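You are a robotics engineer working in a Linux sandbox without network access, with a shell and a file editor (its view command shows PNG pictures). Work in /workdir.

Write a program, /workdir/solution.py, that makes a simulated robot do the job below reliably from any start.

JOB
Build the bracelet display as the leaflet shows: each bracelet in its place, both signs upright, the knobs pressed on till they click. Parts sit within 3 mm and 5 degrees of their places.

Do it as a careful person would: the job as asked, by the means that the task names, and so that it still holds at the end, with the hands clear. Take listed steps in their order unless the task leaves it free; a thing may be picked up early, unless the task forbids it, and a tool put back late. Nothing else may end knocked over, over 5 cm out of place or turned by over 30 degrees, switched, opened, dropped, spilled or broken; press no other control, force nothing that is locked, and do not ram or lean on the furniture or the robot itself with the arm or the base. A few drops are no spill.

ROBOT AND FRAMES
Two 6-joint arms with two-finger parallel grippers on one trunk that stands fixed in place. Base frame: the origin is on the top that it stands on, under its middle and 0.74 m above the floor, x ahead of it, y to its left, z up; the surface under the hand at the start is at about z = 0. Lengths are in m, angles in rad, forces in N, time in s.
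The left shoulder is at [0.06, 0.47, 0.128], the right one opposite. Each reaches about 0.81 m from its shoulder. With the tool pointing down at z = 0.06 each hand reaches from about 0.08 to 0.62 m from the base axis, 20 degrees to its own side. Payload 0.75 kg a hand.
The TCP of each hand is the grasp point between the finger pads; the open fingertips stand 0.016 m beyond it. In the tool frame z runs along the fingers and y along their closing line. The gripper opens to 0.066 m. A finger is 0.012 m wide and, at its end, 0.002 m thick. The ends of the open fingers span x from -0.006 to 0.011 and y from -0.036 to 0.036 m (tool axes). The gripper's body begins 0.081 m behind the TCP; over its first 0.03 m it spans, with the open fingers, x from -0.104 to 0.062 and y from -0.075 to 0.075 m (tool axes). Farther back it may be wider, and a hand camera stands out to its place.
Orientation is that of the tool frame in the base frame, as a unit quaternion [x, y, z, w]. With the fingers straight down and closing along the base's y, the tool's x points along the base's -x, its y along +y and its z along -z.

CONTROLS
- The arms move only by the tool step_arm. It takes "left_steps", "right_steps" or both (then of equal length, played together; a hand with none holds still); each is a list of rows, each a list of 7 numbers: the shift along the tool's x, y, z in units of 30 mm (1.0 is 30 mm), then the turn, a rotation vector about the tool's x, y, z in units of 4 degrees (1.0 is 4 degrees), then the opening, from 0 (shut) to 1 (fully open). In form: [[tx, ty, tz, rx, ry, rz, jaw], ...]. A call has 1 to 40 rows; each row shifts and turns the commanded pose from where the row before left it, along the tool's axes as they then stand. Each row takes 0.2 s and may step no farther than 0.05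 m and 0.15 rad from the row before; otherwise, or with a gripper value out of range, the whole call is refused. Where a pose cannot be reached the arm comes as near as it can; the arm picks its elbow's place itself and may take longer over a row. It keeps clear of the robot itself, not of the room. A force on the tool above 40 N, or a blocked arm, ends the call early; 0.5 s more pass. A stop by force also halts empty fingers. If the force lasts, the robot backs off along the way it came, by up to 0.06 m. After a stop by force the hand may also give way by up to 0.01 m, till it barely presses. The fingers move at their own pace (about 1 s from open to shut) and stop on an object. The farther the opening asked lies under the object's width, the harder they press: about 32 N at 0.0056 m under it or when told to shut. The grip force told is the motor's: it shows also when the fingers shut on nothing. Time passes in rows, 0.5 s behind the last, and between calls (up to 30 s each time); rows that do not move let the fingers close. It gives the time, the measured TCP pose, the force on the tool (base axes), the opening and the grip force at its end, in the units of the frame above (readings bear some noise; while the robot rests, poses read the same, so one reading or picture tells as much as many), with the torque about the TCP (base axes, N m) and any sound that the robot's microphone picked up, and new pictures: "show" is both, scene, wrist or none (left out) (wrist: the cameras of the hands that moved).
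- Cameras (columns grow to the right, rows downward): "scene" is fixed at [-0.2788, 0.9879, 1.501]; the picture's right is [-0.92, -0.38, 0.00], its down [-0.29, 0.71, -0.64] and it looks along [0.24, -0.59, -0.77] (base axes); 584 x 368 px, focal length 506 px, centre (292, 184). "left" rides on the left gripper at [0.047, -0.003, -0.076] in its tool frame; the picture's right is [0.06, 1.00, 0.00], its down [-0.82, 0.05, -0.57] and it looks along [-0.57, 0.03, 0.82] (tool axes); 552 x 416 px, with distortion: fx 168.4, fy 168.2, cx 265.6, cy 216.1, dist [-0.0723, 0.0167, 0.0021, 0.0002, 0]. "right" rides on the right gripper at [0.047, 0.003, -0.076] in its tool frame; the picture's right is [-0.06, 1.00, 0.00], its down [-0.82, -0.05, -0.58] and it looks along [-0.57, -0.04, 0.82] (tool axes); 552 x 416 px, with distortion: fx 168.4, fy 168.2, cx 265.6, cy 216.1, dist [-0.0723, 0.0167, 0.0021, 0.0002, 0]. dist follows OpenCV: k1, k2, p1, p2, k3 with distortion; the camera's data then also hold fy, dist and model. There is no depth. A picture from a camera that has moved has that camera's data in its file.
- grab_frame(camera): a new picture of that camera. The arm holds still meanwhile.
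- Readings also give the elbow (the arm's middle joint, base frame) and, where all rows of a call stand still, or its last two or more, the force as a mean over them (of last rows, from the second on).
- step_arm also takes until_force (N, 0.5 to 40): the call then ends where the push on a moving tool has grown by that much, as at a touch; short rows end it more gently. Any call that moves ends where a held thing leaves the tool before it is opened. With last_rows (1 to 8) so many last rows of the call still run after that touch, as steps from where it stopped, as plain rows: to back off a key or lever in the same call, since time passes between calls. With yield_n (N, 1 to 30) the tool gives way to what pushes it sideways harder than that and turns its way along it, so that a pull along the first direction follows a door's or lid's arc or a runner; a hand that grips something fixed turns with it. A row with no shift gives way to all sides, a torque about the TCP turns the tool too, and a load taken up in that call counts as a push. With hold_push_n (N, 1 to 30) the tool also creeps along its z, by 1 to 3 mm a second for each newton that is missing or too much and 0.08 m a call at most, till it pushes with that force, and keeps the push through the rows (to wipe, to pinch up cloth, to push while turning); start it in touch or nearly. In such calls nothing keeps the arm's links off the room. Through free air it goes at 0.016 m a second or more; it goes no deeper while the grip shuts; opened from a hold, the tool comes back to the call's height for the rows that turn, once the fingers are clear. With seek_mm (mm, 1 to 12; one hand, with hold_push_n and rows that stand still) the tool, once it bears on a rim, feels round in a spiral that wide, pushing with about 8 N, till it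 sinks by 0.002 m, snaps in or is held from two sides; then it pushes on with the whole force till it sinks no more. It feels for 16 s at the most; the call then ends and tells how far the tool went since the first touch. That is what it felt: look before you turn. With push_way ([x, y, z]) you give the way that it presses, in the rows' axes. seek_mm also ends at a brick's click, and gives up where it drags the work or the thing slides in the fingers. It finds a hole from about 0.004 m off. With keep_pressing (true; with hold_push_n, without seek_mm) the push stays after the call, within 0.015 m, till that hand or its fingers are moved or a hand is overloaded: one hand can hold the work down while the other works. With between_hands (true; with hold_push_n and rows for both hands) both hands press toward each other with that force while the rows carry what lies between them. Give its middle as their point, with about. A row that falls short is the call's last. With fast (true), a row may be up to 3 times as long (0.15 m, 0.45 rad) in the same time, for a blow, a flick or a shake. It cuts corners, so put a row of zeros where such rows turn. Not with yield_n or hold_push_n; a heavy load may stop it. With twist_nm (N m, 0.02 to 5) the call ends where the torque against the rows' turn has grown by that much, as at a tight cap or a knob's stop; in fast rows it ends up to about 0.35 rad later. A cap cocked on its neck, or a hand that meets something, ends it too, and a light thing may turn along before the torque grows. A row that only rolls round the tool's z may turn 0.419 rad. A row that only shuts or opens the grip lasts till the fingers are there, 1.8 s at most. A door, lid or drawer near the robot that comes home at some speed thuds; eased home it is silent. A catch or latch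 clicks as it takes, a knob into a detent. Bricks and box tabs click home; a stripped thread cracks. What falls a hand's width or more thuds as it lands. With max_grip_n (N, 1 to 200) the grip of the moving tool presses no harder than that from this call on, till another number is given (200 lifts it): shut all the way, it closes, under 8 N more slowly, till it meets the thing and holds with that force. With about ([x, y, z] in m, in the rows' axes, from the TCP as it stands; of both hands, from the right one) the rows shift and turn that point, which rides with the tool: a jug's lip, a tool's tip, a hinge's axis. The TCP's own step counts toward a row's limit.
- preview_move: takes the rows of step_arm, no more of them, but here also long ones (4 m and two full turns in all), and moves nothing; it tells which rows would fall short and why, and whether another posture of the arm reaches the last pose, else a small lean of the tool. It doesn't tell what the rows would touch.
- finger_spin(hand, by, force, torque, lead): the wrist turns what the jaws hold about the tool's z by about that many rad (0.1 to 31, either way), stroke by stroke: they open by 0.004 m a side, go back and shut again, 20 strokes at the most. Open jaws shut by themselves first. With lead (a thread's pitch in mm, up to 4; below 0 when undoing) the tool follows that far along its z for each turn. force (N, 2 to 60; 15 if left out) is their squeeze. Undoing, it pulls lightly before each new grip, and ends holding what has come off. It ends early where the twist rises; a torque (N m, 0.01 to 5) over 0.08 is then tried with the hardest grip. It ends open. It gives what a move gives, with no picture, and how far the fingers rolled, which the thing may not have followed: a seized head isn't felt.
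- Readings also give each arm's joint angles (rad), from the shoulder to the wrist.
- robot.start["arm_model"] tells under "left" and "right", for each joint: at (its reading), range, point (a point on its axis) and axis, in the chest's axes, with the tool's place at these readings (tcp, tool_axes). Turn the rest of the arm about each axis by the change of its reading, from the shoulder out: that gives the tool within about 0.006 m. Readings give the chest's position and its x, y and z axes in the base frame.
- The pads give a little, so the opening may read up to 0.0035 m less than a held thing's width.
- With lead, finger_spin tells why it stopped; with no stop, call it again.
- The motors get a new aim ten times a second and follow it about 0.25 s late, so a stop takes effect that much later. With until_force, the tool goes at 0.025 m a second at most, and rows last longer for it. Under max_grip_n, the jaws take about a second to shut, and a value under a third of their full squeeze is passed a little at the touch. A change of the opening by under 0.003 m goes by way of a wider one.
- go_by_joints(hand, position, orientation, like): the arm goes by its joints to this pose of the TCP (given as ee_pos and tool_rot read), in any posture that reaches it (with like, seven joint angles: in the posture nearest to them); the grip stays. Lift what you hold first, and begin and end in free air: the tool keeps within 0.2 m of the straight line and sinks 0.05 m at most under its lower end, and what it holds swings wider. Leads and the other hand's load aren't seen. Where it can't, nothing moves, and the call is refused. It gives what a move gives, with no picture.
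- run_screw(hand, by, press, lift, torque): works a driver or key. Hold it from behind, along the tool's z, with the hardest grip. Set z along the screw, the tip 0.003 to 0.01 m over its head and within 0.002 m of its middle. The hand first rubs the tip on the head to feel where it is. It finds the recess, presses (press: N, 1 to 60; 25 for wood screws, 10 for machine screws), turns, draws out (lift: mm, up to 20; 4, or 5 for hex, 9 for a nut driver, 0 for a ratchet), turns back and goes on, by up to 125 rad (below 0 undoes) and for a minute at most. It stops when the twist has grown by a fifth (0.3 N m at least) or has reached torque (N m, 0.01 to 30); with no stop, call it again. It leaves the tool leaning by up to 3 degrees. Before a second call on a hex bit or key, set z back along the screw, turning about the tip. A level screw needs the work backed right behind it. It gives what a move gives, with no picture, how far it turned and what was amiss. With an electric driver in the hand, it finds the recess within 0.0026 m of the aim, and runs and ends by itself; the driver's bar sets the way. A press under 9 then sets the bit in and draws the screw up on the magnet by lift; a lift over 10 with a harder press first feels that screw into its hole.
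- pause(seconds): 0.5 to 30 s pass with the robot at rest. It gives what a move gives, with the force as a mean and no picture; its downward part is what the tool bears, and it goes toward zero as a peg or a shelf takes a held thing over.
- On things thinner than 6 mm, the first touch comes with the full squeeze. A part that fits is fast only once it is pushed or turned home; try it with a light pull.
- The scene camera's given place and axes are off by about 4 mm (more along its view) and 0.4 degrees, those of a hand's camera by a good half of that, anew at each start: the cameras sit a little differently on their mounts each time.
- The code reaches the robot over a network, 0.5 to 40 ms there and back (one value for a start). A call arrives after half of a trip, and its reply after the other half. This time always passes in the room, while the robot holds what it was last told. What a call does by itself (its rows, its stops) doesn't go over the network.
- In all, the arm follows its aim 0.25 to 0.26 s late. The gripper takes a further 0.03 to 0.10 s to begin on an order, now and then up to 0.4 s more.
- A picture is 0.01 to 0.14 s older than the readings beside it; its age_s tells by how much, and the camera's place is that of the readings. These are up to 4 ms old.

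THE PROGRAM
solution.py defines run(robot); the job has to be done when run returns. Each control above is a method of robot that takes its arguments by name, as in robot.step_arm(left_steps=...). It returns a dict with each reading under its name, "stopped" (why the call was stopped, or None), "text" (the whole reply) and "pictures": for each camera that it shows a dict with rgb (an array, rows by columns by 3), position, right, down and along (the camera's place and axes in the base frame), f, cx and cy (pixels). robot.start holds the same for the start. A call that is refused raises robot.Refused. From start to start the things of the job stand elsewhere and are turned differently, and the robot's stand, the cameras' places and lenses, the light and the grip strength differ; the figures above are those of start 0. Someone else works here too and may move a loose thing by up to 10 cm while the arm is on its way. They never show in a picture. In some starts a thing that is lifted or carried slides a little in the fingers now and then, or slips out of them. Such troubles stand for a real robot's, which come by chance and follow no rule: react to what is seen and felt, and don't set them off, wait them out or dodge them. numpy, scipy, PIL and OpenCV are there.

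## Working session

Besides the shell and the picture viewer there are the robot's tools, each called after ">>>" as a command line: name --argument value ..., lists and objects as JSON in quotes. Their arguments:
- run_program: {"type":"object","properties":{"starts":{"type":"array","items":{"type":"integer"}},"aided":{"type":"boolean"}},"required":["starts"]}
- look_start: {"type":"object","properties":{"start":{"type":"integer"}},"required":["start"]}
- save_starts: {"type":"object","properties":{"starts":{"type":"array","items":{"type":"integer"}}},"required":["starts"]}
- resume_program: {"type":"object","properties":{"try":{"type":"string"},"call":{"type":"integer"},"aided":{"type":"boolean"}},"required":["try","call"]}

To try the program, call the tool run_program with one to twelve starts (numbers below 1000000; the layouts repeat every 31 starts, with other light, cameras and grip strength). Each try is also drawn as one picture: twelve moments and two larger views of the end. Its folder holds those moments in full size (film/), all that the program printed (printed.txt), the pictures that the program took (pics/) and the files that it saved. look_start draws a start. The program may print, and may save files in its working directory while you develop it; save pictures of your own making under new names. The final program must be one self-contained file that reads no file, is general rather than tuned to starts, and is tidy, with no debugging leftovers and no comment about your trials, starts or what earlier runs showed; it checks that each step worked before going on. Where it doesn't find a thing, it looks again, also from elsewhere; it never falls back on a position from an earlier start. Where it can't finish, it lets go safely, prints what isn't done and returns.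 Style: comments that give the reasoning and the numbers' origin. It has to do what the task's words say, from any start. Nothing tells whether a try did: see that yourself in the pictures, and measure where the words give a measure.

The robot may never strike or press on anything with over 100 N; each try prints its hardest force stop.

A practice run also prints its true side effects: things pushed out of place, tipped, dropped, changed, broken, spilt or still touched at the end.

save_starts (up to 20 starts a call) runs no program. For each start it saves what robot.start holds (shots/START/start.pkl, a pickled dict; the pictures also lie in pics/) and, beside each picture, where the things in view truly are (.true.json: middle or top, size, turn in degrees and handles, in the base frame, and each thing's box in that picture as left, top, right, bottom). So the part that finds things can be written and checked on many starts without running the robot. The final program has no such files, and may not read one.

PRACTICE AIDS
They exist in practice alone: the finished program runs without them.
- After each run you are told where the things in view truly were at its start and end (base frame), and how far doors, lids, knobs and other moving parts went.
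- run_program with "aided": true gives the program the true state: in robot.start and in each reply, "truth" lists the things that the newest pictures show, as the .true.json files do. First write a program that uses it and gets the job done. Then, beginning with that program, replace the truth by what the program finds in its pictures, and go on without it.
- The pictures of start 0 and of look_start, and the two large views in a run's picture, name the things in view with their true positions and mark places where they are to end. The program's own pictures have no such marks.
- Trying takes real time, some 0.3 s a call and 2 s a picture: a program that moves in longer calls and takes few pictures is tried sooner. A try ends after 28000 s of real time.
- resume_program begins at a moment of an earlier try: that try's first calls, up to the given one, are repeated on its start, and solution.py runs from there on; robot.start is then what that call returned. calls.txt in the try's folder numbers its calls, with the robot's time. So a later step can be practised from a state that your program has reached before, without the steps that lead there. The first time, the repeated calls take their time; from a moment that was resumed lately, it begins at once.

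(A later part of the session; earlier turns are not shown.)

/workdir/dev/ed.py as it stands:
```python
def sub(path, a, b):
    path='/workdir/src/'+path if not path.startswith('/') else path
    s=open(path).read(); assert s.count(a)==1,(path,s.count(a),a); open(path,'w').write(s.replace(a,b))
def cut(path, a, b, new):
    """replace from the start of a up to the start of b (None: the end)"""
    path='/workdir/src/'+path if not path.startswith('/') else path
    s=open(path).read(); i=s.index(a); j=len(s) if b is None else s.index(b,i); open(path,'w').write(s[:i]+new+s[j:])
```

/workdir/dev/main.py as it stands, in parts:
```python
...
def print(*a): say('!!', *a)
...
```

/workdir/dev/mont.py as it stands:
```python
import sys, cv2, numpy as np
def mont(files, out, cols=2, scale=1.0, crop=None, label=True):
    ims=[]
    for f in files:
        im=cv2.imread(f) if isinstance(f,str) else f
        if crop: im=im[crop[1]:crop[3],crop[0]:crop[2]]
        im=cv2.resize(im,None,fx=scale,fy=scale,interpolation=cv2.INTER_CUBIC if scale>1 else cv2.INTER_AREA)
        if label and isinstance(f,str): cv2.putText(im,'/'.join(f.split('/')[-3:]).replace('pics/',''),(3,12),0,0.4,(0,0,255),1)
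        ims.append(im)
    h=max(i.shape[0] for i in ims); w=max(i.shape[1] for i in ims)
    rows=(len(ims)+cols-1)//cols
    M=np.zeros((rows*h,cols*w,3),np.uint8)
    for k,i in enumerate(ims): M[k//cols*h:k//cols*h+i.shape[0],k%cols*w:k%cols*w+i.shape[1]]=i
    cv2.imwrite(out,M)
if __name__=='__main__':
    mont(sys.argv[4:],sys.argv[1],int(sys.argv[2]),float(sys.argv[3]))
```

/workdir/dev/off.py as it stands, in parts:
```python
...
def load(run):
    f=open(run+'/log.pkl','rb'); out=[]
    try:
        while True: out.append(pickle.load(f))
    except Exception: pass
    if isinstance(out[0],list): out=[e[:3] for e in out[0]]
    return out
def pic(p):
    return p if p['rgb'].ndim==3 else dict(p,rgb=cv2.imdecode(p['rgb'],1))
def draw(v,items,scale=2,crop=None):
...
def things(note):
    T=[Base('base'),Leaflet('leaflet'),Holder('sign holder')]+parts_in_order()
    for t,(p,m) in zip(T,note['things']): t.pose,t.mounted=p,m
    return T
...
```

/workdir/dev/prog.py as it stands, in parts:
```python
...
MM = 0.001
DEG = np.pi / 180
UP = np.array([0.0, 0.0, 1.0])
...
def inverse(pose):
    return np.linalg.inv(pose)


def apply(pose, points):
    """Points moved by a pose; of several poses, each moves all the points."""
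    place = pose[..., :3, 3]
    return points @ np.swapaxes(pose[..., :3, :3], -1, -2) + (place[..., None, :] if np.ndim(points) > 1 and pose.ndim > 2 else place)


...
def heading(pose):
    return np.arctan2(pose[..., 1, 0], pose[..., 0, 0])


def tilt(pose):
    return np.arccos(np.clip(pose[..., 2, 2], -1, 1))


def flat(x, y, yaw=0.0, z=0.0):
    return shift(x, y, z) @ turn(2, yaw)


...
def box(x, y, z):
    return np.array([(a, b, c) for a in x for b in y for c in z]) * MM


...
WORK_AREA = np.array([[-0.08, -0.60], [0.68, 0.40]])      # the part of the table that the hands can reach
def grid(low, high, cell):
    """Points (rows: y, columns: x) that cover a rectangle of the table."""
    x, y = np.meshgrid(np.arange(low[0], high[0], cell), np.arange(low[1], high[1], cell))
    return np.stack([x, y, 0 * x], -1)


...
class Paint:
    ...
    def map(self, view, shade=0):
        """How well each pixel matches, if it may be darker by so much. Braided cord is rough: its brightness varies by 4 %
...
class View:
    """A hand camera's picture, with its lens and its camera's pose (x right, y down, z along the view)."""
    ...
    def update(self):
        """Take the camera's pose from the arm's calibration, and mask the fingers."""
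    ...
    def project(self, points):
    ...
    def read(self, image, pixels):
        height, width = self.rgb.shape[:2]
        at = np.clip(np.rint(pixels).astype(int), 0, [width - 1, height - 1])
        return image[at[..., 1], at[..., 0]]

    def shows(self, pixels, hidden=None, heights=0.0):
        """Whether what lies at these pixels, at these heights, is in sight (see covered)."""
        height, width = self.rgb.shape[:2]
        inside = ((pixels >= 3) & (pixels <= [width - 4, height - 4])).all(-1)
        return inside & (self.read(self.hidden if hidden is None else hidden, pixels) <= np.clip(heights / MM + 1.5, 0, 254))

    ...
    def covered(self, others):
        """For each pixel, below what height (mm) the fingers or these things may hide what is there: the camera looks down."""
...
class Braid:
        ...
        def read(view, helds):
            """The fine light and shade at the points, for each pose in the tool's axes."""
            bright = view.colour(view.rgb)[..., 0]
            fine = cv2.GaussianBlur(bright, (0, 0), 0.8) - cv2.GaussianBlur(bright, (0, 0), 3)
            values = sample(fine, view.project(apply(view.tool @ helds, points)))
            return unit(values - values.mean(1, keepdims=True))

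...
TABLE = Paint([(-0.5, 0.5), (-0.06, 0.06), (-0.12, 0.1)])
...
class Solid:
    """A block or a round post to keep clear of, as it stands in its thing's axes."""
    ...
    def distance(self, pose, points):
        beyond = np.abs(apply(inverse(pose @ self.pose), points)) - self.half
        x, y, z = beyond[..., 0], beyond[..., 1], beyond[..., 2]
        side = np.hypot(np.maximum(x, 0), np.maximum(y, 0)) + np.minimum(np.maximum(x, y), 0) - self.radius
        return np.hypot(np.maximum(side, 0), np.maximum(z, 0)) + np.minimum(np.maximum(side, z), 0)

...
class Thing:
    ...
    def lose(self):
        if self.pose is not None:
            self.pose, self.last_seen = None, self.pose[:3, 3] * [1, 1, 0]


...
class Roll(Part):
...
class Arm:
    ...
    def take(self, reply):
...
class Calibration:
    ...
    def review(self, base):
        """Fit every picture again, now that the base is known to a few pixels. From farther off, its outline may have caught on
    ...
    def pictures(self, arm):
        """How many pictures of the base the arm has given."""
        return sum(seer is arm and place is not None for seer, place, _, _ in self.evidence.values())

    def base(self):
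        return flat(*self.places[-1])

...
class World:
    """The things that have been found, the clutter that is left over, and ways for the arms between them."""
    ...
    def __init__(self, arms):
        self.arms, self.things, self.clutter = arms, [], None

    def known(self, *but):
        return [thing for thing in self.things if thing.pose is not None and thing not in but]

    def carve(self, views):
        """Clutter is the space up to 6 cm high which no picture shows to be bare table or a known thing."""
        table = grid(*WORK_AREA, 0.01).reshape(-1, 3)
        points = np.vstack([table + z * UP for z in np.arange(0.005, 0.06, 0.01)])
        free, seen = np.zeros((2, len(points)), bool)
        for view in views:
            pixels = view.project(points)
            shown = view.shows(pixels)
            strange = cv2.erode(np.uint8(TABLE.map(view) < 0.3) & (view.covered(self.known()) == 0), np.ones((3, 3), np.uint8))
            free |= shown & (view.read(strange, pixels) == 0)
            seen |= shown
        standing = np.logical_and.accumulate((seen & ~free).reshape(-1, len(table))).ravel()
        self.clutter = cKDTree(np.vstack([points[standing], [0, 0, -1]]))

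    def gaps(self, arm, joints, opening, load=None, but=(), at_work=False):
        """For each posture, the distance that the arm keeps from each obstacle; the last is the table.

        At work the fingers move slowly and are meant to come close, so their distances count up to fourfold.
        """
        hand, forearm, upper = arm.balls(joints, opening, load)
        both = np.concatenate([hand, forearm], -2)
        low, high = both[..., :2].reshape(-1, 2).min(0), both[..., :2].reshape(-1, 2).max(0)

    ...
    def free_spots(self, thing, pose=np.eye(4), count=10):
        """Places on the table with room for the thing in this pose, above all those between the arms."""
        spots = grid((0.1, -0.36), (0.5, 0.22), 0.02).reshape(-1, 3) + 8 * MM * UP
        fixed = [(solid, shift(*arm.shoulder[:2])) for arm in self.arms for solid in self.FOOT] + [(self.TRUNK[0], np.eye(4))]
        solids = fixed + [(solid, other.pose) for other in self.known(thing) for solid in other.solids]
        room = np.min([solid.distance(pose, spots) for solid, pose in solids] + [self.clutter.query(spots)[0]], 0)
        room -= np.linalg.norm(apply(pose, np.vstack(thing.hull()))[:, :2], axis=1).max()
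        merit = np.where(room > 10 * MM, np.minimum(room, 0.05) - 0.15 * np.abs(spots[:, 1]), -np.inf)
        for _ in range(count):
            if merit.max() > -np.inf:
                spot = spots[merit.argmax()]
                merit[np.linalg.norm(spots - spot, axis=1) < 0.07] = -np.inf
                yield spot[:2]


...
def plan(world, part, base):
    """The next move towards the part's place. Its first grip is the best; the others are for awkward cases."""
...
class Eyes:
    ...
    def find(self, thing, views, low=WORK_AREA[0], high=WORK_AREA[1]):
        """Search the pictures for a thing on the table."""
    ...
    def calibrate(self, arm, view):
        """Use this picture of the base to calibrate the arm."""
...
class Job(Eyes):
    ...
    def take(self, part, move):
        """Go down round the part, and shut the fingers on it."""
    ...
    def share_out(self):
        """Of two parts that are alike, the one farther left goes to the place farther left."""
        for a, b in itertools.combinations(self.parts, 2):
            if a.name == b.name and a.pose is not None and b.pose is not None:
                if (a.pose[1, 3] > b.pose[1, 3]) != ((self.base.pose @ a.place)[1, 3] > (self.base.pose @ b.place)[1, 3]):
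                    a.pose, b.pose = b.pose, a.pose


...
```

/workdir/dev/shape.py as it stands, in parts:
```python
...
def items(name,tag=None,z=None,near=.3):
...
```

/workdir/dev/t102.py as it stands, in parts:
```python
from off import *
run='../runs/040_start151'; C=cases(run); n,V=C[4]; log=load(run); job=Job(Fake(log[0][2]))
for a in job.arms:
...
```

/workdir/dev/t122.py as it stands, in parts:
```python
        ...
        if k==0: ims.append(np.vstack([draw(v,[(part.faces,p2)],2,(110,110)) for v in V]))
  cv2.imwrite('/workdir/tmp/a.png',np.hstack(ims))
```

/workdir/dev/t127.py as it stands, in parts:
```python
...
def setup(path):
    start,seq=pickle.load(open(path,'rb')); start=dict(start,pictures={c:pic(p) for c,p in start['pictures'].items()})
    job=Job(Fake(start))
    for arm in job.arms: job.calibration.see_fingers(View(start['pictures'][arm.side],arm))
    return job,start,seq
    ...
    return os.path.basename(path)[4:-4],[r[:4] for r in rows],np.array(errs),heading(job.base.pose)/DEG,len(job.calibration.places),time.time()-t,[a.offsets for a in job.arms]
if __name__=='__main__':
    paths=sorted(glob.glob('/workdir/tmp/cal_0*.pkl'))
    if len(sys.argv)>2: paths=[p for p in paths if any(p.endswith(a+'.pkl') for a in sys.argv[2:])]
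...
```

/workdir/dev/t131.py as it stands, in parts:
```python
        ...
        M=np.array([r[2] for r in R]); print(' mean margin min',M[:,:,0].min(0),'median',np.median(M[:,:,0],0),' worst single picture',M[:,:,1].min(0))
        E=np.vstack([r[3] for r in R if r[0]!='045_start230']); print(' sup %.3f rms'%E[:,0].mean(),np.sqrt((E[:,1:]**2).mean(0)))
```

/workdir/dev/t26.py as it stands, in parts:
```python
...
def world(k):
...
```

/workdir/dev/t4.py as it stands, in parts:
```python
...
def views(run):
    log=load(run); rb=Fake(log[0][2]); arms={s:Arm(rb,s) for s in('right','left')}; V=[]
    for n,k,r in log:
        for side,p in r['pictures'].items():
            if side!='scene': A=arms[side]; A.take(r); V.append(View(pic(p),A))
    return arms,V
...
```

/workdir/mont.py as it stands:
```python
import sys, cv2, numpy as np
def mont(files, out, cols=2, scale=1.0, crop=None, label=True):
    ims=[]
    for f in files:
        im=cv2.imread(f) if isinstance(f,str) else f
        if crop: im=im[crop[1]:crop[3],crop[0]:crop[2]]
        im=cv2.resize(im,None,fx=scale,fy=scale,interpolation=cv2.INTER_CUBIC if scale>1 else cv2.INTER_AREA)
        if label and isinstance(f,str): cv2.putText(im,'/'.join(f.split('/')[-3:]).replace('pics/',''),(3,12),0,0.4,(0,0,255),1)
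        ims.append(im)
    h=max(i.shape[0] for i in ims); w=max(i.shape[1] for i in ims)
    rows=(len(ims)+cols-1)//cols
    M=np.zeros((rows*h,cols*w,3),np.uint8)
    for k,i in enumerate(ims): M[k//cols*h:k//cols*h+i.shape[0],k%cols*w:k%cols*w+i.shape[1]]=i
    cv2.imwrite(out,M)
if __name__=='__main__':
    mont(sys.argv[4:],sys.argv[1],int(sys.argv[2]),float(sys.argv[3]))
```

```bash
cd /workdir && for s in 233 237 235 242; do echo "== $s"; grep -v "^ settle\|^ held\|^ base\|^  \|^Trace" runs/045_start$s/out.txt | awk '/CHECKPOINT 2/{f=1} f' | cut -c1-150 | head -48; done
```

```text
== 233
CHECKPOINT 2 call 208 t 266.7 cpu 10
purple c208 r g0 y165 l36 $2.3 
 look#28 1.00 [-0.8 0.8 0.0][0.0 0.0 -1.2] T[0.6 -0.8 1.7]y0
 last#29 1.00 [-0.0 0.6 0.0][0.0 0.0 0.0]
!! DROP purple bracelet 26 30 [350.5 -32.8 154.0]
!! purple bracelet: injected drop
purple c228 l g0 y135 l36 $3.6 
 look#33 1.00 [0.9 2.6 0.0][-0.0 0.0 -0.7] T[-0.2 -0.3 -0.0]y-1
 release [0.4 0.1 6.6]
 look#38 1.00 [0.9 -0.3 -0.0][0.0 0.0 0.0] T[-0.1 -0.4 -0.0]y-1
CHECKPOINT 3 call 263 t 342.8 cpu 12
teal c263 r g0 y225 l36 $3.9 
 look#39 1.00 [-0.7 1.0 0.0][0.0 0.0 -0.2] T[-1.0 -1.6 1.2]y0
 last#40 1.00 [0.4 -0.6 0.0][0.0 0.0 -0.3]
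!! DROP teal bracelet 8 14 [351.2 -160.7 198.4]
!! teal bracelet: injected drop
teal c293 r g0 y315 l36 $3.5 
 look#44 0.00 [0.0 0.0 0.0][0.0 0.0 0.0] T[66.5 26.3 -8.4]y113t153
!! teal bracelet: it isn't where it was
!! find teal bracelet [418.8 -120.4 0.0] T[1.6 -5.8 13.1]y-14t153
END t 394.2 cpu 14
VERDICT disp 0.0/0/0/0 disp 1.0/0/0/0 purp 1.1/0/-1/0 teal 70.8/-22/113/153 pink 312.6/-40/-170/0 yell 416.7/-40/-13/0 whit 303.8/-58/72/0 grey 278.2/
IndexError: index 6 is out of bounds for axis 1 with size 5

== 237
CHECKPOINT 2 call 219 t 254.4 cpu 11
purple c219 r g0 y165 l24 $2.2 
 look#31 1.00 [0.7 1.8 0.0][0.0 0.0 -0.4] T[0.2 -0.4 0.6]y-0
 last#32 1.00 [-0.5 -0.6 0.0][0.0 0.0 -2.1]
!! DROP purple bracelet 14 17 [343.1 -16.8 154.8]
!! purple bracelet: injected drop
purple c242 r g0 y165 l36 $3.5 
 look#36 1.00 [-1.8 -2.7 0.0][0.1 0.0 13.2] T[0.4 -0.2 -0.0]y1
purple c248 r g0 y165 l36 $3.4 
 look#38 1.00 [-0.2 0.1 0.0][0.0 0.0 0.7] T[0.6 -0.3 -0.0]y0
 release [0.1 0.4 6.5]
 look#43 1.00 [0.1 -0.4 0.0][0.0 0.0 0.0] T[1.0 -0.1 -0.0]y-0
CHECKPOINT 3 call 281 t 325.5 cpu 13
teal c281 r g0 y315 l24 $2.2 
 look#44 1.00 [1.4 2.0 0.0][0.0 0.0 1.1] T[0.9 -0.4 0.3]y-0
 last#45 1.00 [-0.2 -0.3 0.0][0.0 0.0 0.0]
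!! DROP teal bracelet 8 13 [361.7 -142.7 180.7]
!! teal bracelet: injected drop
teal c311 r g0 y195 l36 $3.5 
 look#49 0.27 [13.0 4.9 -0.0][0.0 0.0 0.0] T[-35.9 39.4 5.3]y-6t8
!! teal bracelet: it isn't where it was
!! find teal bracelet [335.2 -91.2 22.0] T[1.3 -2.8 5.5]y-1t8
END t 367.1 cpu 16
VERDICT disp 0.5/0/0/0 disp 0.8/0/0/0 purp 1.2/0/0/0 teal 49.7/-2/-6/8 pink 268.4/-40/179/0 yell 257.2/-40/157/0 whit 152.3/-58/-137/0 grey 127.7/-58/
IndexError: index 5 is out of bounds for axis 1 with size 5

== 235
CHECKPOINT 2 call 193 t 237.1 cpu 10
purple c193 r g0 y225 l-12 $4.9 relay[220.0 -100.0] t0
 look#28 1.00 [0.2 0.9 0.0][0.0 0.0 0.6] T[-0.4 0.4 1.2]y0
 last#29 1.00 [0.5 -1.1 0.0][0.0 0.0 -0.0]
 release [0.7 1.5 5.2]
purple c218 r g0 y165 l24 $2.3 
 look#33 1.00 [1.9 2.7 0.0][0.0 0.0 -0.4] T[-0.8 -0.7 7.3]y-0t12
 last#34 1.00 [6.7 -4.4 0.0][0.0 0.0 0.0]
!! purple bracelet: it has been moved
purple c233 r g0 y165 l36 $2.3 
 look#35 1.00 [-6.7 4.6 0.0][0.0 0.0 -0.3] T[-0.9 -0.9 7.3]y-0t12
 last#36 0.86 [11.9 -2.8 0.0][0.0 0.0 0.0]
!! purple bracelet: it has been moved
purple c246 l g0 y135 l36 $2.4 
 look#37 1.00 [-12.3 0.7 0.0][0.0 0.0 1.3] T[-0.5 1.3 7.3]y-1t12
 last#38 0.80 [9.7 -7.9 0.0][0.0 0.0 0.0]
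!! purple bracelet: it has been moved
purple c259 r g0 y195 l24 $2.4 
 look#39 1.00 [-9.9 10.0 0.0][0.0 0.0 -1.0] T[-0.2 -0.9 7.3]y-0t12
 last#40 1.00 [5.9 0.3 0.0][0.0 0.0 0.0]
!! purple bracelet: it isn't in the fingers
!! find purple bracelet [266.6 -100.9 11.5] T[-5.1 3.1 -9.8]y2
purple c283 r g0 y135 l24 $2.6 
 look#41 1.00 [0.6 2.6 0.2][-0.7 0.0 1.8] T[-5.8 0.6 -10.1]y-0
 last#42 1.00 [-2.1 3.1 -0.8][-0.8 0.0 2.2]
!! DROP purple bracelet 15 18 [361.5 -15.5 156.3]
!! purple bracelet: injected drop
purple c323 l g0 y45 l36 $3.7 
 look#46 1.00 [-1.1 -4.2 -0.0][-0.0 0.1 -19.0] T[0.1 -0.5 -0.0]y-0
purple c331 l g0 y165 l36 $4.0 
 look#48 1.00 [-0.2 -0.1 0.0][0.0 0.0 0.0] T[0.3 -0.5 -0.0]y-0
 release [-0.3 0.0 5.4]
 look#53 1.00 [-0.1 0.4 0.0][0.0 -0.0 1.3] T[-1.2 -0.1 0.0]y-0
CHECKPOINT 3 call 362 t 440.7 cpu 16
teal c362 r g0 y195 l24 $2.2 
 look#54 1.00 [-0.7 0.4 0.0][0.0 0.0 0.8] T[-0.4 -1.1 0.1]y-1
 last#55 0.25 [-13.7 -17.5 0.0][0.0 0.0 0.0]
!! teal bracelet: it isn't where it was
!! find teal bracelet [77.1 67.2 0.0] T[-0.9 -1.7 0.1]y1
teal c380 r g0 y225 l48 $3.9 
 look#56 1.00 [-0.7 -0.5 0.0][0.0 0.0 0.7] T[-0.2 -1.2 0.1]y0
 last#57 1.00 [2.6 -2.5 0.0][0.0 0.0 -3.2]
!! DROP teal bracelet 20 27 [355.5 -137.1 186.9]
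!! teal bracelet: injected drop
teal c404 r g0 y315 l36 $3.5 
 look#61 0.43 [1.3 10.6 0.0][0.0 0.0 0.0] T[-50.8 9.6 5.1]y6t10
!! teal bracelet: it isn't where it was
!! find teal bracelet [322.2 -115.1 25.1] T[1.4 -1.9 1.2]y1t10
== 242
CHECKPOINT 2 call 183 t 233.1 cpu 11
purple c183 r g0 y165 l24 $2.2 
 look#26 1.00 [1.1 -0.4 0.0][0.0 0.0 0.0] T[0.4 -1.8 1.8]y-0
 last#27 1.00 [0.1 -0.3 0.0][0.0 0.0 0.0]
!! DROP purple bracelet 10 17 [345.8 -50.5 194.1]
!! purple bracelet: injected drop
!! find purple bracelet [271.0 -76.8 9.4] T[-4.3 -1.7 0.6]y-171t22
purple c223 r g0 y165 l36 $2.9 
 look#30 1.00 [0.6 -0.0 0.2][49.7 -0.0 -164.9] T[0.8 -1.2 2.2]y1t22
purple c227 r g0 y165 l24 $4.0 
 look#31 1.00 [-0.2 0.4 -0.1][-0.1 0.0 0.3] T[1.0 -1.6 2.2]y1t22
 last#32 1.00 [2.6 0.8 0.8][0.0 0.0 0.0]
 release [-0.4 0.2 6.8]
 look#39 1.00 [1.5 -0.2 -0.0][0.0 0.0 0.0] T[0.1 -0.1 -0.0]y1
purple c274 r g0 y165 l36 $3.6 
 look#41 1.00 [-0.0 0.3 0.0][0.0 0.0 0.0] T[0.1 -0.3 -0.0]y1
 release [-0.5 -0.1 5.8]
 look#46 1.00 [-0.1 -0.2 0.0][-0.0 0.0 -0.7] T[-0.3 -0.1 0.0]y1
CHECKPOINT 3 call 318 t 374.7 cpu 15
teal c318 r g0 y315 l36 $2.6 
 look#47 1.00 [2.2 0.7 0.0][0.0 0.0 -1.9] T[0.7 -4.6 3.6]y1
 last#48 0.41 [11.2 20.0 0.0][0.0 0.0 0.0]
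!! teal bracelet: it has been moved
teal c330 r g0 y315 l24 $2.8 
 look#49 0.30 [-16.4 -11.4 0.0][0.0 0.0 -72.4] T[0.4 39.5 3.8]y74
!! teal bracelet: it isn't where it was
!! find teal bracelet [58.6 160.7 0.0] T[2.4 -3.5 3.8]y0
teal c341 r g0 y315 l48 $3.9 
 look#50 1.00 [1.7 2.3 0.0][0.0 0.0 0.2] T[0.7 -5.8 3.8]y0
 last#51 1.00 [-4.2 -0.5 0.0][0.0 0.0 0.0]
!! teal bracelet: the fingers are held up
teal c373 l g0 y15 l0 $4.8 relay[120.0 120.0] t0
 look#52 1.00 [-2.7 4.5 0.0][0.0 0.0 -4.5] T[1.5 -2.5 3.8]y1
 last#53 1.00 [1.3 0.4 0.0][0.0 0.0 0.6]
 release [0.2 0.7 0.6]
teal c404 r g0 y195 l24 $2.3 
 look#57 1.00 [0.9 4.7 0.0][0.0 0.0 0.4] T[0.9 -5.3 3.0]y1
 last#58 1.00 [0.1 0.2 0.0][0.0 0.0 0.0]
!! DROP teal bracelet 1 18 [197.5 78.1 126.3]
!! teal bracelet: injected drop
!! find teal bracelet [123.3 122.8 0.0] T[1.6 -2.4 3.0]y0
teal c437 r g0 y225 l24 $2.4 
 look#61 1.00 [1.6 3.7 0.0][0.0 0.0 0.3] T[-0.0 -6.1 3.0]y0
 last#62 1.00 [-1.9 -0.9 0.0][0.0 0.0 -0.1]
 release [0.3 -0.1 6.5]
 look#69 1.00 [-0.2 -1.9 -0.0][0.0 0.0 0.0] T[0.1 -0.0 -0.0]y0
teal c490 r g0 y345 l36 $3.5 
 look#71 1.00 [-0.2 0.0 0.0][0.0 -0.0 0.7] T[0.3 -0.0 -0.0]y-1
```

```bash
cd /workdir/dev; cat > t133.py <<'EOF'
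from t127 import *
def build(path):
    job,start,seq=setup(path); count={}; C=job.calibration; views=[]; T={}
    for side,last,p,truth in seq:
        arm,=[a for a in job.arms if a.side==side]; arm.take(last); k=count[side]=count.get(side,0)+1
        for x in (truth['things'] if isinstance(truth,dict) else truth) or []: T[x['name'],round(x['centre'][0],2),round(x['centre'][1],2)]=x
        view=View(pic(p),arm)
        if k<=3: views.append(view)
        if k>3 or not C.pictures(arm): job.calibrate(arm,view)
    C.review(job.base); C.review(job.base); job.base.pose=C.base(); views=[v.update() for v in views]
    for thing in sorted(job.world.things[1:],key=lambda t:isinstance(t,(Bracelet,Knob))):
        if not isinstance(thing,Sign): job.find(thing,views)
    allviews=views+[v.update() for v,e in C.evidence.items() if e[1] is not None and v not in views]
    job.robot=None; C.evidence={}
    for a in job.arms: a.robot=None; a.reply=None
    for v in allviews: v.covers={}
    pickle.dump((job,allviews,list(T.values())),open(path.replace('cal_','wld_'),'wb')); return 1
if __name__=='__main__':
    paths=[p for p in sorted(glob.glob('/workdir/tmp/cal_0*.pkl')) if '045_start230' not in p]
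    with Pool(2) as p: print(sum(p.map(build,paths,1)))
EOF
time timeout 570 python3 t133.py
cat > t134.py <<'EOF'
from off import *
import os
from multiprocessing import Pool
def rest_of(job,T):
    b=[t for t in T if t['name']=='display base'][0]; B=job.base.pose; M=B@inverse(flat(b['centre'][0],b['centre'][1],(b['yaw']+90)*DEG))
    return [M@flat(*t['centre'][:2],t['yaw']*DEG) for t in T if t['name']=='bar rest'],M
def one(path):
    job,V,T=pickle.load(open(path,'rb')); W=job.world; W.carve(V[:6]); R,M=rest_of(job,T)
    if not R: return os.path.basename(path),None
    size=[t for t in T if t['name']=='bar rest'][0]['size']; R=R[0]
    S=Solid(0,12,size[0]*1e3,size[1]*1e3); n=(S.distance(R,W.clutter.data)<.003).sum()
    job.parts[8].lose() if os.environ.get('NOBAR') else 0
    d=[S.distance(R,np.r_[s,.008])-.039 for s in W.free_spots(job.parts[2])]
    return os.path.basename(path)[4:-4],n,len(W.clutter.data),min(d)*1e3,int(np.argmin(d)),size,len(d)
if __name__=='__main__':
    with Pool(2) as p: R=p.map(one,sorted(glob.glob('/workdir/tmp/wld_*.pkl')),1)
    R=[r for r in R if r[1] is not None]; print(R[0][5],len(R),'points on rest: median',np.median([r[1] for r in R]),'all',np.median([r[2] for r in R]),'spots',np.mean([r[6] for r in R]),min(r[6] for r in R))
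    print('; '.join('%s n%d %.0fmm #%d'%(r[0],r[1],r[3],r[4]) for r in R if r[3]<3))
EOF
python3 t134.py
```

```text
76
[0.1, 0.05, 0.012] 76 points on rest: median 3.5 all 3188.5 spots 9.986842105263158 9
029_start47 n11 -16mm #5; 030_start33 n1 -5mm #4; 030_start35 n7 -12mm #2; 031_start33 n1 -5mm #4; 031_start47 n10 -16mm #5; 033_start33 n1 -5mm #4; 033_start47 n12 -17mm #4; 034_start125 n3 -20mm #8; 036_start146 n3 -7mm #5; 037_start0 n1 -7mm #3; 037_start13 n5 -8mm #8; 037_start5 n3 -5mm #1; 037_start8 n1 1mm #7; 038_start13 n5 -8mm #8; 039_start12 n6 -43mm #5; 039_start13 n6 -8mm #7; 039_start28 n0 -43mm #8; 039_start37 n4 -17mm #5; 039_start7 n1 -42mm #1; 039_start8 n4 2mm #6; 040_start12 n5 -43mm #5; 040_start146 n4 -7mm #5; 040_start2 n3 -14mm #5; 040_start28 n0 -43mm #8; 040_start7 n1 -42mm #1; 042_start163 n4 1mm #6; 042_start203 n0 -5mm #4; 042_start204 n2 -38mm #5; 042_start205 n0 -43mm #0; 042_start206 n8 -14mm #8; 042_start207 n5 -34mm #9; 044_start230 n8 -8mm #8; 044_start234 n0 -13mm #4; 044_start236 n3 -38mm #1; 044_start238 n3 -34mm #9; 044_start242 n7 0mm #5; 044_start248 n2 -4mm #5; 045_start234 n0 -13mm #4; 045_start235 n1 -37mm #0; 045_start236 n4 -38mm #1; 045_start237 n4 -14mm #9; 045_start242 n8 0mm #5/workdir/dev/t133.py:17: DeprecationWarning: Pickle, copy, and deepcopy support will be removed from itertools in Python 3.14.
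  pickle.dump((job,allviews,list(T.values())),open(path.replace('cal_','wld_'),'wb')); return 1
/workdir/dev/t133.py:17: DeprecationWarning: Pickle, copy, and deepcopy support will be removed from itertools in Python 3.14.
  pickle.dump((job,allviews,list(T.values())),open(path.replace('cal_','wld_'),'wb')); return 1

real	4m10.011s
user	8m3.904s
sys	0m7.082s
/workdir/dev/t134.py:8: DeprecationWarning: Pickle, copy, and deepcopy support will be removed from itertools in Python 3.14.
  job,V,T=pickle.load(open(path,'rb')); W=job.world; W.carve(V[:6]); R,M=rest_of(job,T)
/workdir/dev/t134.py:8: DeprecationWarning: Pickle, copy, and deepcopy support will be removed from itertools in Python 3.14.
  job,V,T=pickle.load(open(path,'rb')); W=job.world; W.carve(V[:6]); R,M=rest_of(job,T)
```

```bash
cd /workdir/dev && cat > t135.py <<'EOF'
from t134 import *
import warnings; warnings.simplefilter('ignore')
def maps(job,V,shade=1):
    W=job.world; G=grid(*WORK_AREA,.005)+6*MM*UP; bare=np.zeros(G.shape[:2]); odd=bare.copy()
    for v in V:
        px=v.project(G); shown=v.shows(px,v.covered(W.known()),G[...,2]); t=v.read(TABLE.map(v,shade),px)>.3
        bare+=shown&t; odd+=shown&~t
    return G,bare,odd
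ims=[]
for name in ('045_start235','042_start205','040_start7','039_start12','044_start236','040_start151'):
    job,V,T=pickle.load(open('/workdir/tmp/wld_%s.pkl'%name,'rb')); G,bare,odd=maps(job,V[:6]); job.world.carve(V[:6])
    im=np.full(G.shape[:2]+(3,),255,np.uint8); im[(odd>0)]=(200,200,255); im[odd>=bare]=(0,0,255); im[odd+bare==0]=(120,120,120)
    im=cv2.resize(im,None,fx=3,fy=3,interpolation=0); P=lambda p:np.int32(((p[...,:2]-WORK_AREA[0])/.005+.5)*3)
    for R in rest_of(job,T)[0]: cv2.polylines(im,[P(apply(R,box((-50,50),(-25,25),(0,))[[0,1,3,2]]))],True,(0,160,0))
    for p in job.world.clutter.data[:-1]:
        if p[2]<.01: cv2.circle(im,tuple(P(p)),1,(255,0,0),-1)
    cv2.putText(im,name,(5,20),0,.6,(0,0,0),2); ims.append(im)
cv2.imwrite('/workdir/tmp/a.png',np.vstack([np.hstack(ims[:3]),np.hstack(ims[3:])]))
EOF
python3 t135.py
```

```text
(no output)
```

View /workdir/tmp/a.png

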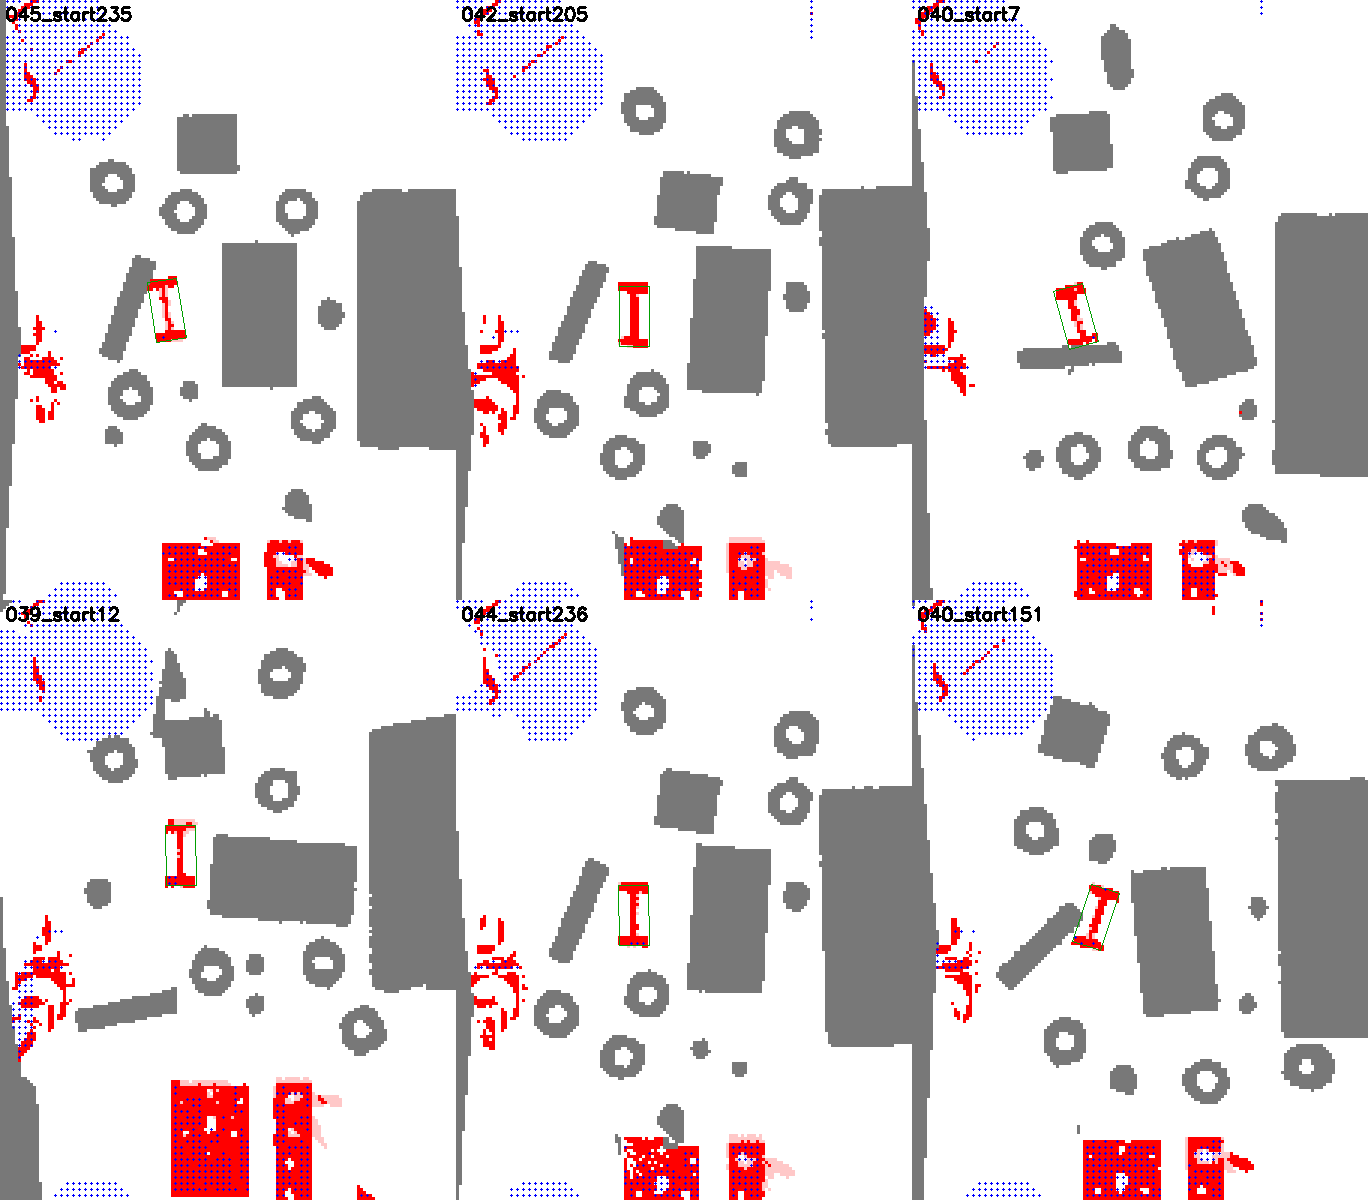

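```bash
cd /workdir/dev && cp prog.py prog_before.py && cat > e_tmp.py <<'EOF'
from ed import *
f='50_world.py'
sub(f,"self.arms, self.things, self.clutter = arms, [], None","self.arms, self.things, self.clutter, self.not_bare = arms, [], None, None")
cut(f,'    def carve(self, views):','    def gaps(self','''    def carve(self, views):
        """Clutter is the space up to 6 cm high which no picture shows to be bare table or a known thing. That misses what is low
        and thin, like the bar's rest; so just over the table, the pictures that show a spot vote on whether it is bare."""
        table, low = grid(*WORK_AREA, 0.01).reshape(-1, 3), grid(*WORK_AREA, 5 * MM).reshape(-1, 3) + 6 * MM * UP
        points = np.vstack([table + z * UP for z in np.arange(0.005, 0.06, 0.01)])
        free, seen = np.zeros((2, len(points)), bool)
        votes = np.zeros(len(low))
        for view in views:
            pixels, covered = view.project(points), view.covered(self.known())
            shown = view.shows(pixels)
            strange = cv2.erode(np.uint8(TABLE.map(view) < 0.3) & (covered == 0), np.ones((3, 3), np.uint8))
            free |= shown & (view.read(strange, pixels) == 0)
            seen |= shown
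            pixels = view.project(low)
            votes += view.shows(pixels, covered, 6 * MM) * np.where(view.read(TABLE.map(view, shade=1), pixels) > 0.3, 1, -1.1)
        standing = np.logical_and.accumulate((seen & ~free).reshape(-1, len(table))).ravel()
        self.clutter = cKDTree(np.vstack([points[standing], low[votes < 0], [0, 0, -1]]))
        self.not_bare = cKDTree(np.vstack([points[standing], low[votes <= 0]]))      # also what the parts hide

''')
sub(f,"[self.clutter.query(spots)[0]], 0)","[self.not_bare.query(spots)[0]], 0)")
EOF
python3 e_tmp.py && cd .. && python3 build.py && cd dev && python3 -W ignore t134.py && cat > t136.py <<'EOF'
from t134 import *
import prog,prog_before,warnings; warnings.simplefilter('ignore')
def one(path):
    job,V,T=pickle.load(open(path,'rb')); W=job.world; out=[]; job.share_out(); first=[p.pose for p in job.parts]; new_spots=World.free_spots
    for new in (0,1):
        for p,q in zip(job.parts,first): p.pose,p.mounted=q,False
        (World if new else prog_before.World).carve(W,V[:6]); World.free_spots=new_spots if new else prog_before.World.free_spots; row=[]
        if new:
            R=rest_of(job,T)[0]; P=W.clutter.data[np.isclose(W.clutter.data[:,2],.006)]; P=P[Solid(0,12,100,50).distance(R[0],P)>.008]
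            false=[(p.name,int(n)) for p in job.parts if p.pose is not None and (n:=(np.min([s.distance(p.pose,P) for s in p.solids],0)<.012).sum())]
            spots=[len(list(W.free_spots(job.parts[i],f))) for i,f in ((2,np.eye(4)),(0,Roll.falls[0]))]
        for p in job.parts[:11]:
            if p.pose is None: row.append(None); continue
            m=plan(W,p,job.base.pose); row.append((round(m.cost,1),m.arm.side[0],m.final)); p.pose=job.base.pose@p.place; p.mounted=True
        out.append(row)
    return os.path.basename(path)[4:-4],out,false,spots
if __name__=='__main__':
    paths={int(p.split('start')[1][:-4])%31:p for p in sorted(glob.glob('/workdir/tmp/wld_*.pkl'))}
    with Pool(2) as p: R=p.map(one,list(paths.values()),1)
    print(len(R),'layouts')
    for name,(a,b),false,spots in R: print(name,spots,false or '',' '.join('%d:%s>%s'%(i,x,y) for i,(x,y) in enumerate(zip(a,b)) if x!=y and (abs(x[0]-y[0])>.4 or x[1:]!=y[1:])).replace('np.float64','').replace("'",''))
EOF
time timeout 500 python3 -W ignore t136.py
```

```text
[0.1, 0.05, 0.012] 76 points on rest: median 87.5 all 4192.5 spots 9.776315789473685 6
037_start5 n100 -5mm #2
29 layouts
040_start2 [10, 3]  
045_start233 [10, 1]  
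033_start35 [10, 4]  
033_start61 [10, 6]  
037_start1 [10, 4]  
045_start239 [10, 4]  
044_start248 [10, 5] [('top bar', 1)] 
042_start166 [10, 6]  
044_start230 [10, 2]  8:((0.4), r, True)>((2.0), r, True)
045_start231 [10, 5]  
044_start232 [10, 5]  5:((3.7), l, False)>((3.3), l, False)
039_start3 [10, 4]  
037_start5 [10, 2] [('top bar', 10)] 
042_start163 [9, 4]  
037_start9 [10, 2]  
044_start244 [10, 2]  
039_start37 [10, 3]  
040_start10 [9, 1]  
040_start12 [10, 4]  
040_start28 [10, 4] [('top bar', 73)] 8:((0.0), r, True)>((4.7), r, True)
040_start7 [9, 3] [('brass knob', 1)] 
045_start234 [10, 3]  
045_start235 [10, 3]  5:((3.3), l, False)>((4.6), l, False)
045_start236 [10, 4]  
045_start237 [9, 4]  
044_start238 [10, 5] [('top bar', 88)] 
045_start240 [10, 2]  5:((3.2), l, False)>((3.7), l, False)
045_start242 [10, 4] [('teal bracelet', 1)] 
044_start246 [6, 3]  5:((3.2), l, False)>((3.7), l, False)
real	1m33.957s
user	3m1.600s
sys	0m0.906s
```

```bash
cd /workdir/dev && cat > t137.py <<'EOF'
from t134 import *
ims=[]
for name in ('037_start5','040_start28','044_start238'):
    job,V,T=pickle.load(open('/workdir/tmp/wld_%s.pkl'%name,'rb')); W=job.world; W.carve(V[:6]); bar=job.parts[8]; c=bar.pose[:3,3]
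    print(name,bar.pose[:3,3]*1e3,heading(bar.pose)/DEG,tilt(bar.pose)/DEG,[(t['name'],t['centre'],t['yaw'],t['tilt']) for t in T if 'bar' in t['name']])
    col=[]
    for v in sorted(V[:6],key=lambda v:np.linalg.norm(v.pose[:3,3]-c))[:2]:
        im=draw(v,[(bar.faces,bar.pose)],3); P=W.clutter.data[np.isclose(W.clutter.data[:,2],.006)]
        for q in v.project(P[np.linalg.norm(P-c,axis=1)<.15]): cv2.circle(im,tuple(np.int32(q*3+1)),1,(0,0,255),-1)
        col.append(cv2.getRectSubPix(im,(500,420),tuple(map(float,v.project(c)*3))))
    ims.append(np.vstack(col))
cv2.imwrite('/workdir/tmp/a.png',np.hstack(ims))
EOF
python3 -W ignore t137.py
```

```text
037_start5 [114.12 214.34  -0.09] 39.88561072113995 3.4585571092799103 [('top bar', [0.111, 0.211, 0.01], 41.0, 0), ('bar rest', [0.16, -0.08, 0.006], -90.0, 0)]
040_start28 [ 135.8  -194.53   -3.06] 101.65208683776127 3.172616836392069 [('top bar', [0.133, -0.198, 0.01], 101.0, 0), ('bar rest', [0.21, -0.18, 0.006], -90.0, 0)]
044_start238 [105.53 -97.84  -0.75] 85.7194430790332 0.4161027489407036 [('top bar', [0.106, -0.098, 0.01], -95.0, 0), ('bar rest', [0.21, -0.08, 0.006], -90.0, 0)]
```

View /workdir/tmp/a.png

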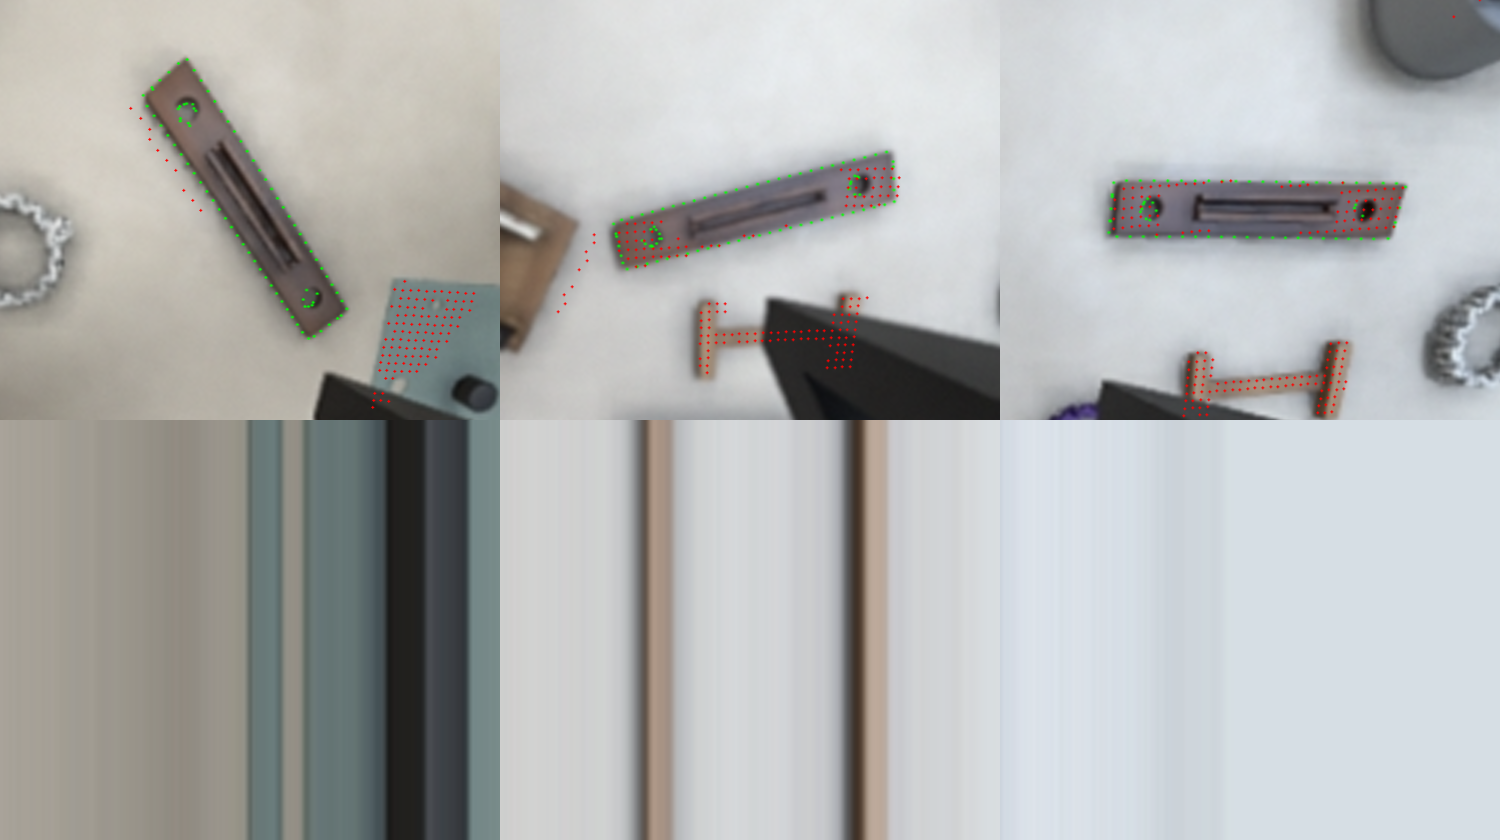

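```bash
cd /workdir/dev && cat > e_tmp.py <<'EOF'
from ed import *
sub('50_world.py',"view.shows(pixels, covered, 6 * MM) * np.where","view.shows(pixels, covered) * np.where")
EOF
python3 e_tmp.py && cd .. && python3 build.py && cd dev && python3 -W ignore t134.py && timeout 500 python3 -W ignore t136.py | awk 'NF>3' ; cd ..; grep -v "^ settle\|^ base\|^  \|^Trace" runs/045_start239/out.txt | awk '/held#24/{f=1} f' | cut -c1-150 | head -30; grep -v "^ settle\|^ base\|^  \|^Trace" runs/045_start235/out.txt | awk '/find teal bracelet .322/{f=1} f' | cut -c1-150 | head -30
```

```text
[0.1, 0.05, 0.012] 76 points on rest: median 87.5 all 4192.5 spots 9.776315789473685 6
037_start5 n100 -5mm #2
044_start248 [10, 5] [('top bar', 1)] 
044_start230 [10, 2]  8:((0.4), r, True)>((2.0), r, True)
044_start232 [10, 5]  5:((3.7), l, False)>((3.3), l, False)
037_start5 [10, 2] [('top bar', 10)] 
040_start7 [9, 3] [('brass knob', 1)] 
045_start235 [10, 3]  5:((3.3), l, False)>((4.6), l, False)
045_start240 [10, 2]  5:((3.2), l, False)>((3.7), l, False)
045_start242 [10, 4] [('teal bracelet', 1)] 
044_start246 [6, 3]  5:((3.2), l, False)>((3.7), l, False)
 held#24 0.81  [0.9 -0.2 0.7][0.1 1.0 0.1]
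 release [0.5 9.3 20.0]
!! display roll: a pose was not reached
display c167 r g0 y0 l24 $0.0 
 look#25 0.43 [1.0 6.0 0.2][0.0 0.0 2.4] T[0.1 0.5 -0.0]t180
!! display roll: it isn't where it was
!! find display roll False
!! find display roll False
!! find display roll False
!! find display roll False
!! find display roll False
!! find display roll False
!! find display roll False
display c228 r g0 y0 l24 $0.0 
 look#27 0.10 [-0.1 -1.3 0.0][0.0 0.0 -0.0] T[-0.1 125.1 -0.6]
!! display roll: it isn't where it was
!! find display roll False
!! find display roll False
!! find display roll False
!! find display roll False
!! find display roll False
display c286 r g0 y0 l24 $0.0 
 look#29 0.11 [-0.1 0.0 -0.0][-0.0 -0.0 -0.0] T[-0.1 123.7 -0.4]
!! display roll: it isn't where it was
!! find display roll False
!! find display roll False
!! find display roll False
!! find display roll False
!! find display roll False
display c344 r g0 y0 l24 $0.0 
!! find teal bracelet [322.2 -115.1 25.1] T[1.4 -1.9 1.2]y1t10
teal c416 r g0 y135 l24 $3.3 
 look#62 1.00 [0.7 -0.9 -0.2][0.0 -0.3 1.3] T[0.7 -0.9 1.4]y-0t10
 held#64  w61.4 [0.0 0.0 0.0][0.0 0.0 0.0] T[-0.3 -0.1 2.2]y0t10
 held#65 0.65  [0.0 0.0 0.0][0.0 0.0 0.0] T[0.0 -0.6 2.6]y1t10
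 held#66 0.92  [0.0 0.0 0.0][0.0 0.0 0.0] T[-0.1 -0.7 2.3]y0t5
 held#68 0.84  [0.0 0.0 -0.5][0.0 0.0 0.0] T[0.5 0.1 0.7]y0t4
 release [0.4 0.0 7.0]
 look#70 1.00 [1.0 0.3 -0.0][0.0 0.0 0.0] T[-0.3 -0.5 -0.0]y0
CHECKPOINT 4 call 458 t 573.6 cpu 19
pink c458 r g0 y225 l12 $0.9 
 look#71 1.00 [-0.3 1.2 0.0][0.0 0.0 -1.2] T[1.2 -0.5 -1.5]y0
 last#72 1.00 [-0.1 -0.4 0.0][0.0 0.0 1.3]
 held#73  w60.7 [0.0 0.0 0.0][0.0 0.0 0.0]
 held#74 0.90  [0.0 0.0 0.0][0.0 0.0 0.0]
!! DROP pink bracelet 7 19 [411.5 -94.9 211.5]
!! pink bracelet: injected drop
!! find pink bracelet [486.4 -121.5 0.0] T[0.2 0.7 -1.3]y-0t180
pink c491 r g0 y315 l12 $2.8 
 look#75 1.00 [-0.5 0.8 0.0][0.0 0.0 2.2] T[0.7 -0.1 -1.3]y-3t180
 last#76 1.00 [0.0 -0.8 0.0][0.0 0.0 -3.6]
 held#77  w61.2 [0.0 0.0 0.0][0.0 0.0 0.0]
 held#78 0.86  [0.0 0.0 0.0][0.0 0.0 0.0]
 held#79 0.84  [0.0 0.0 -0.5][0.0 0.0 0.0] T[0.0 -1.2 -1.4]y-2t179
 held#81 0.92  [0.0 0.0 0.0][0.0 0.0 0.0] T[-0.2 0.3 -1.1]y-2t179
 release [-0.3 -0.3 7.7]
 look#83 1.00 [0.2 -0.3 -0.0][0.0 -0.0 2.0] T[-0.2 -0.6 0.0]y-2t180
!! RESULT  292.3/-12/-1/0 head 292.9/-100/-1/0
!! RESULT  292.3/-12/-1/0 head 292.9/-100/-1/0
!! Not done: yellow bracelet, white bracelet, grey bracelet, top bar, brass knob, brass knob, price sign, header sign
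```

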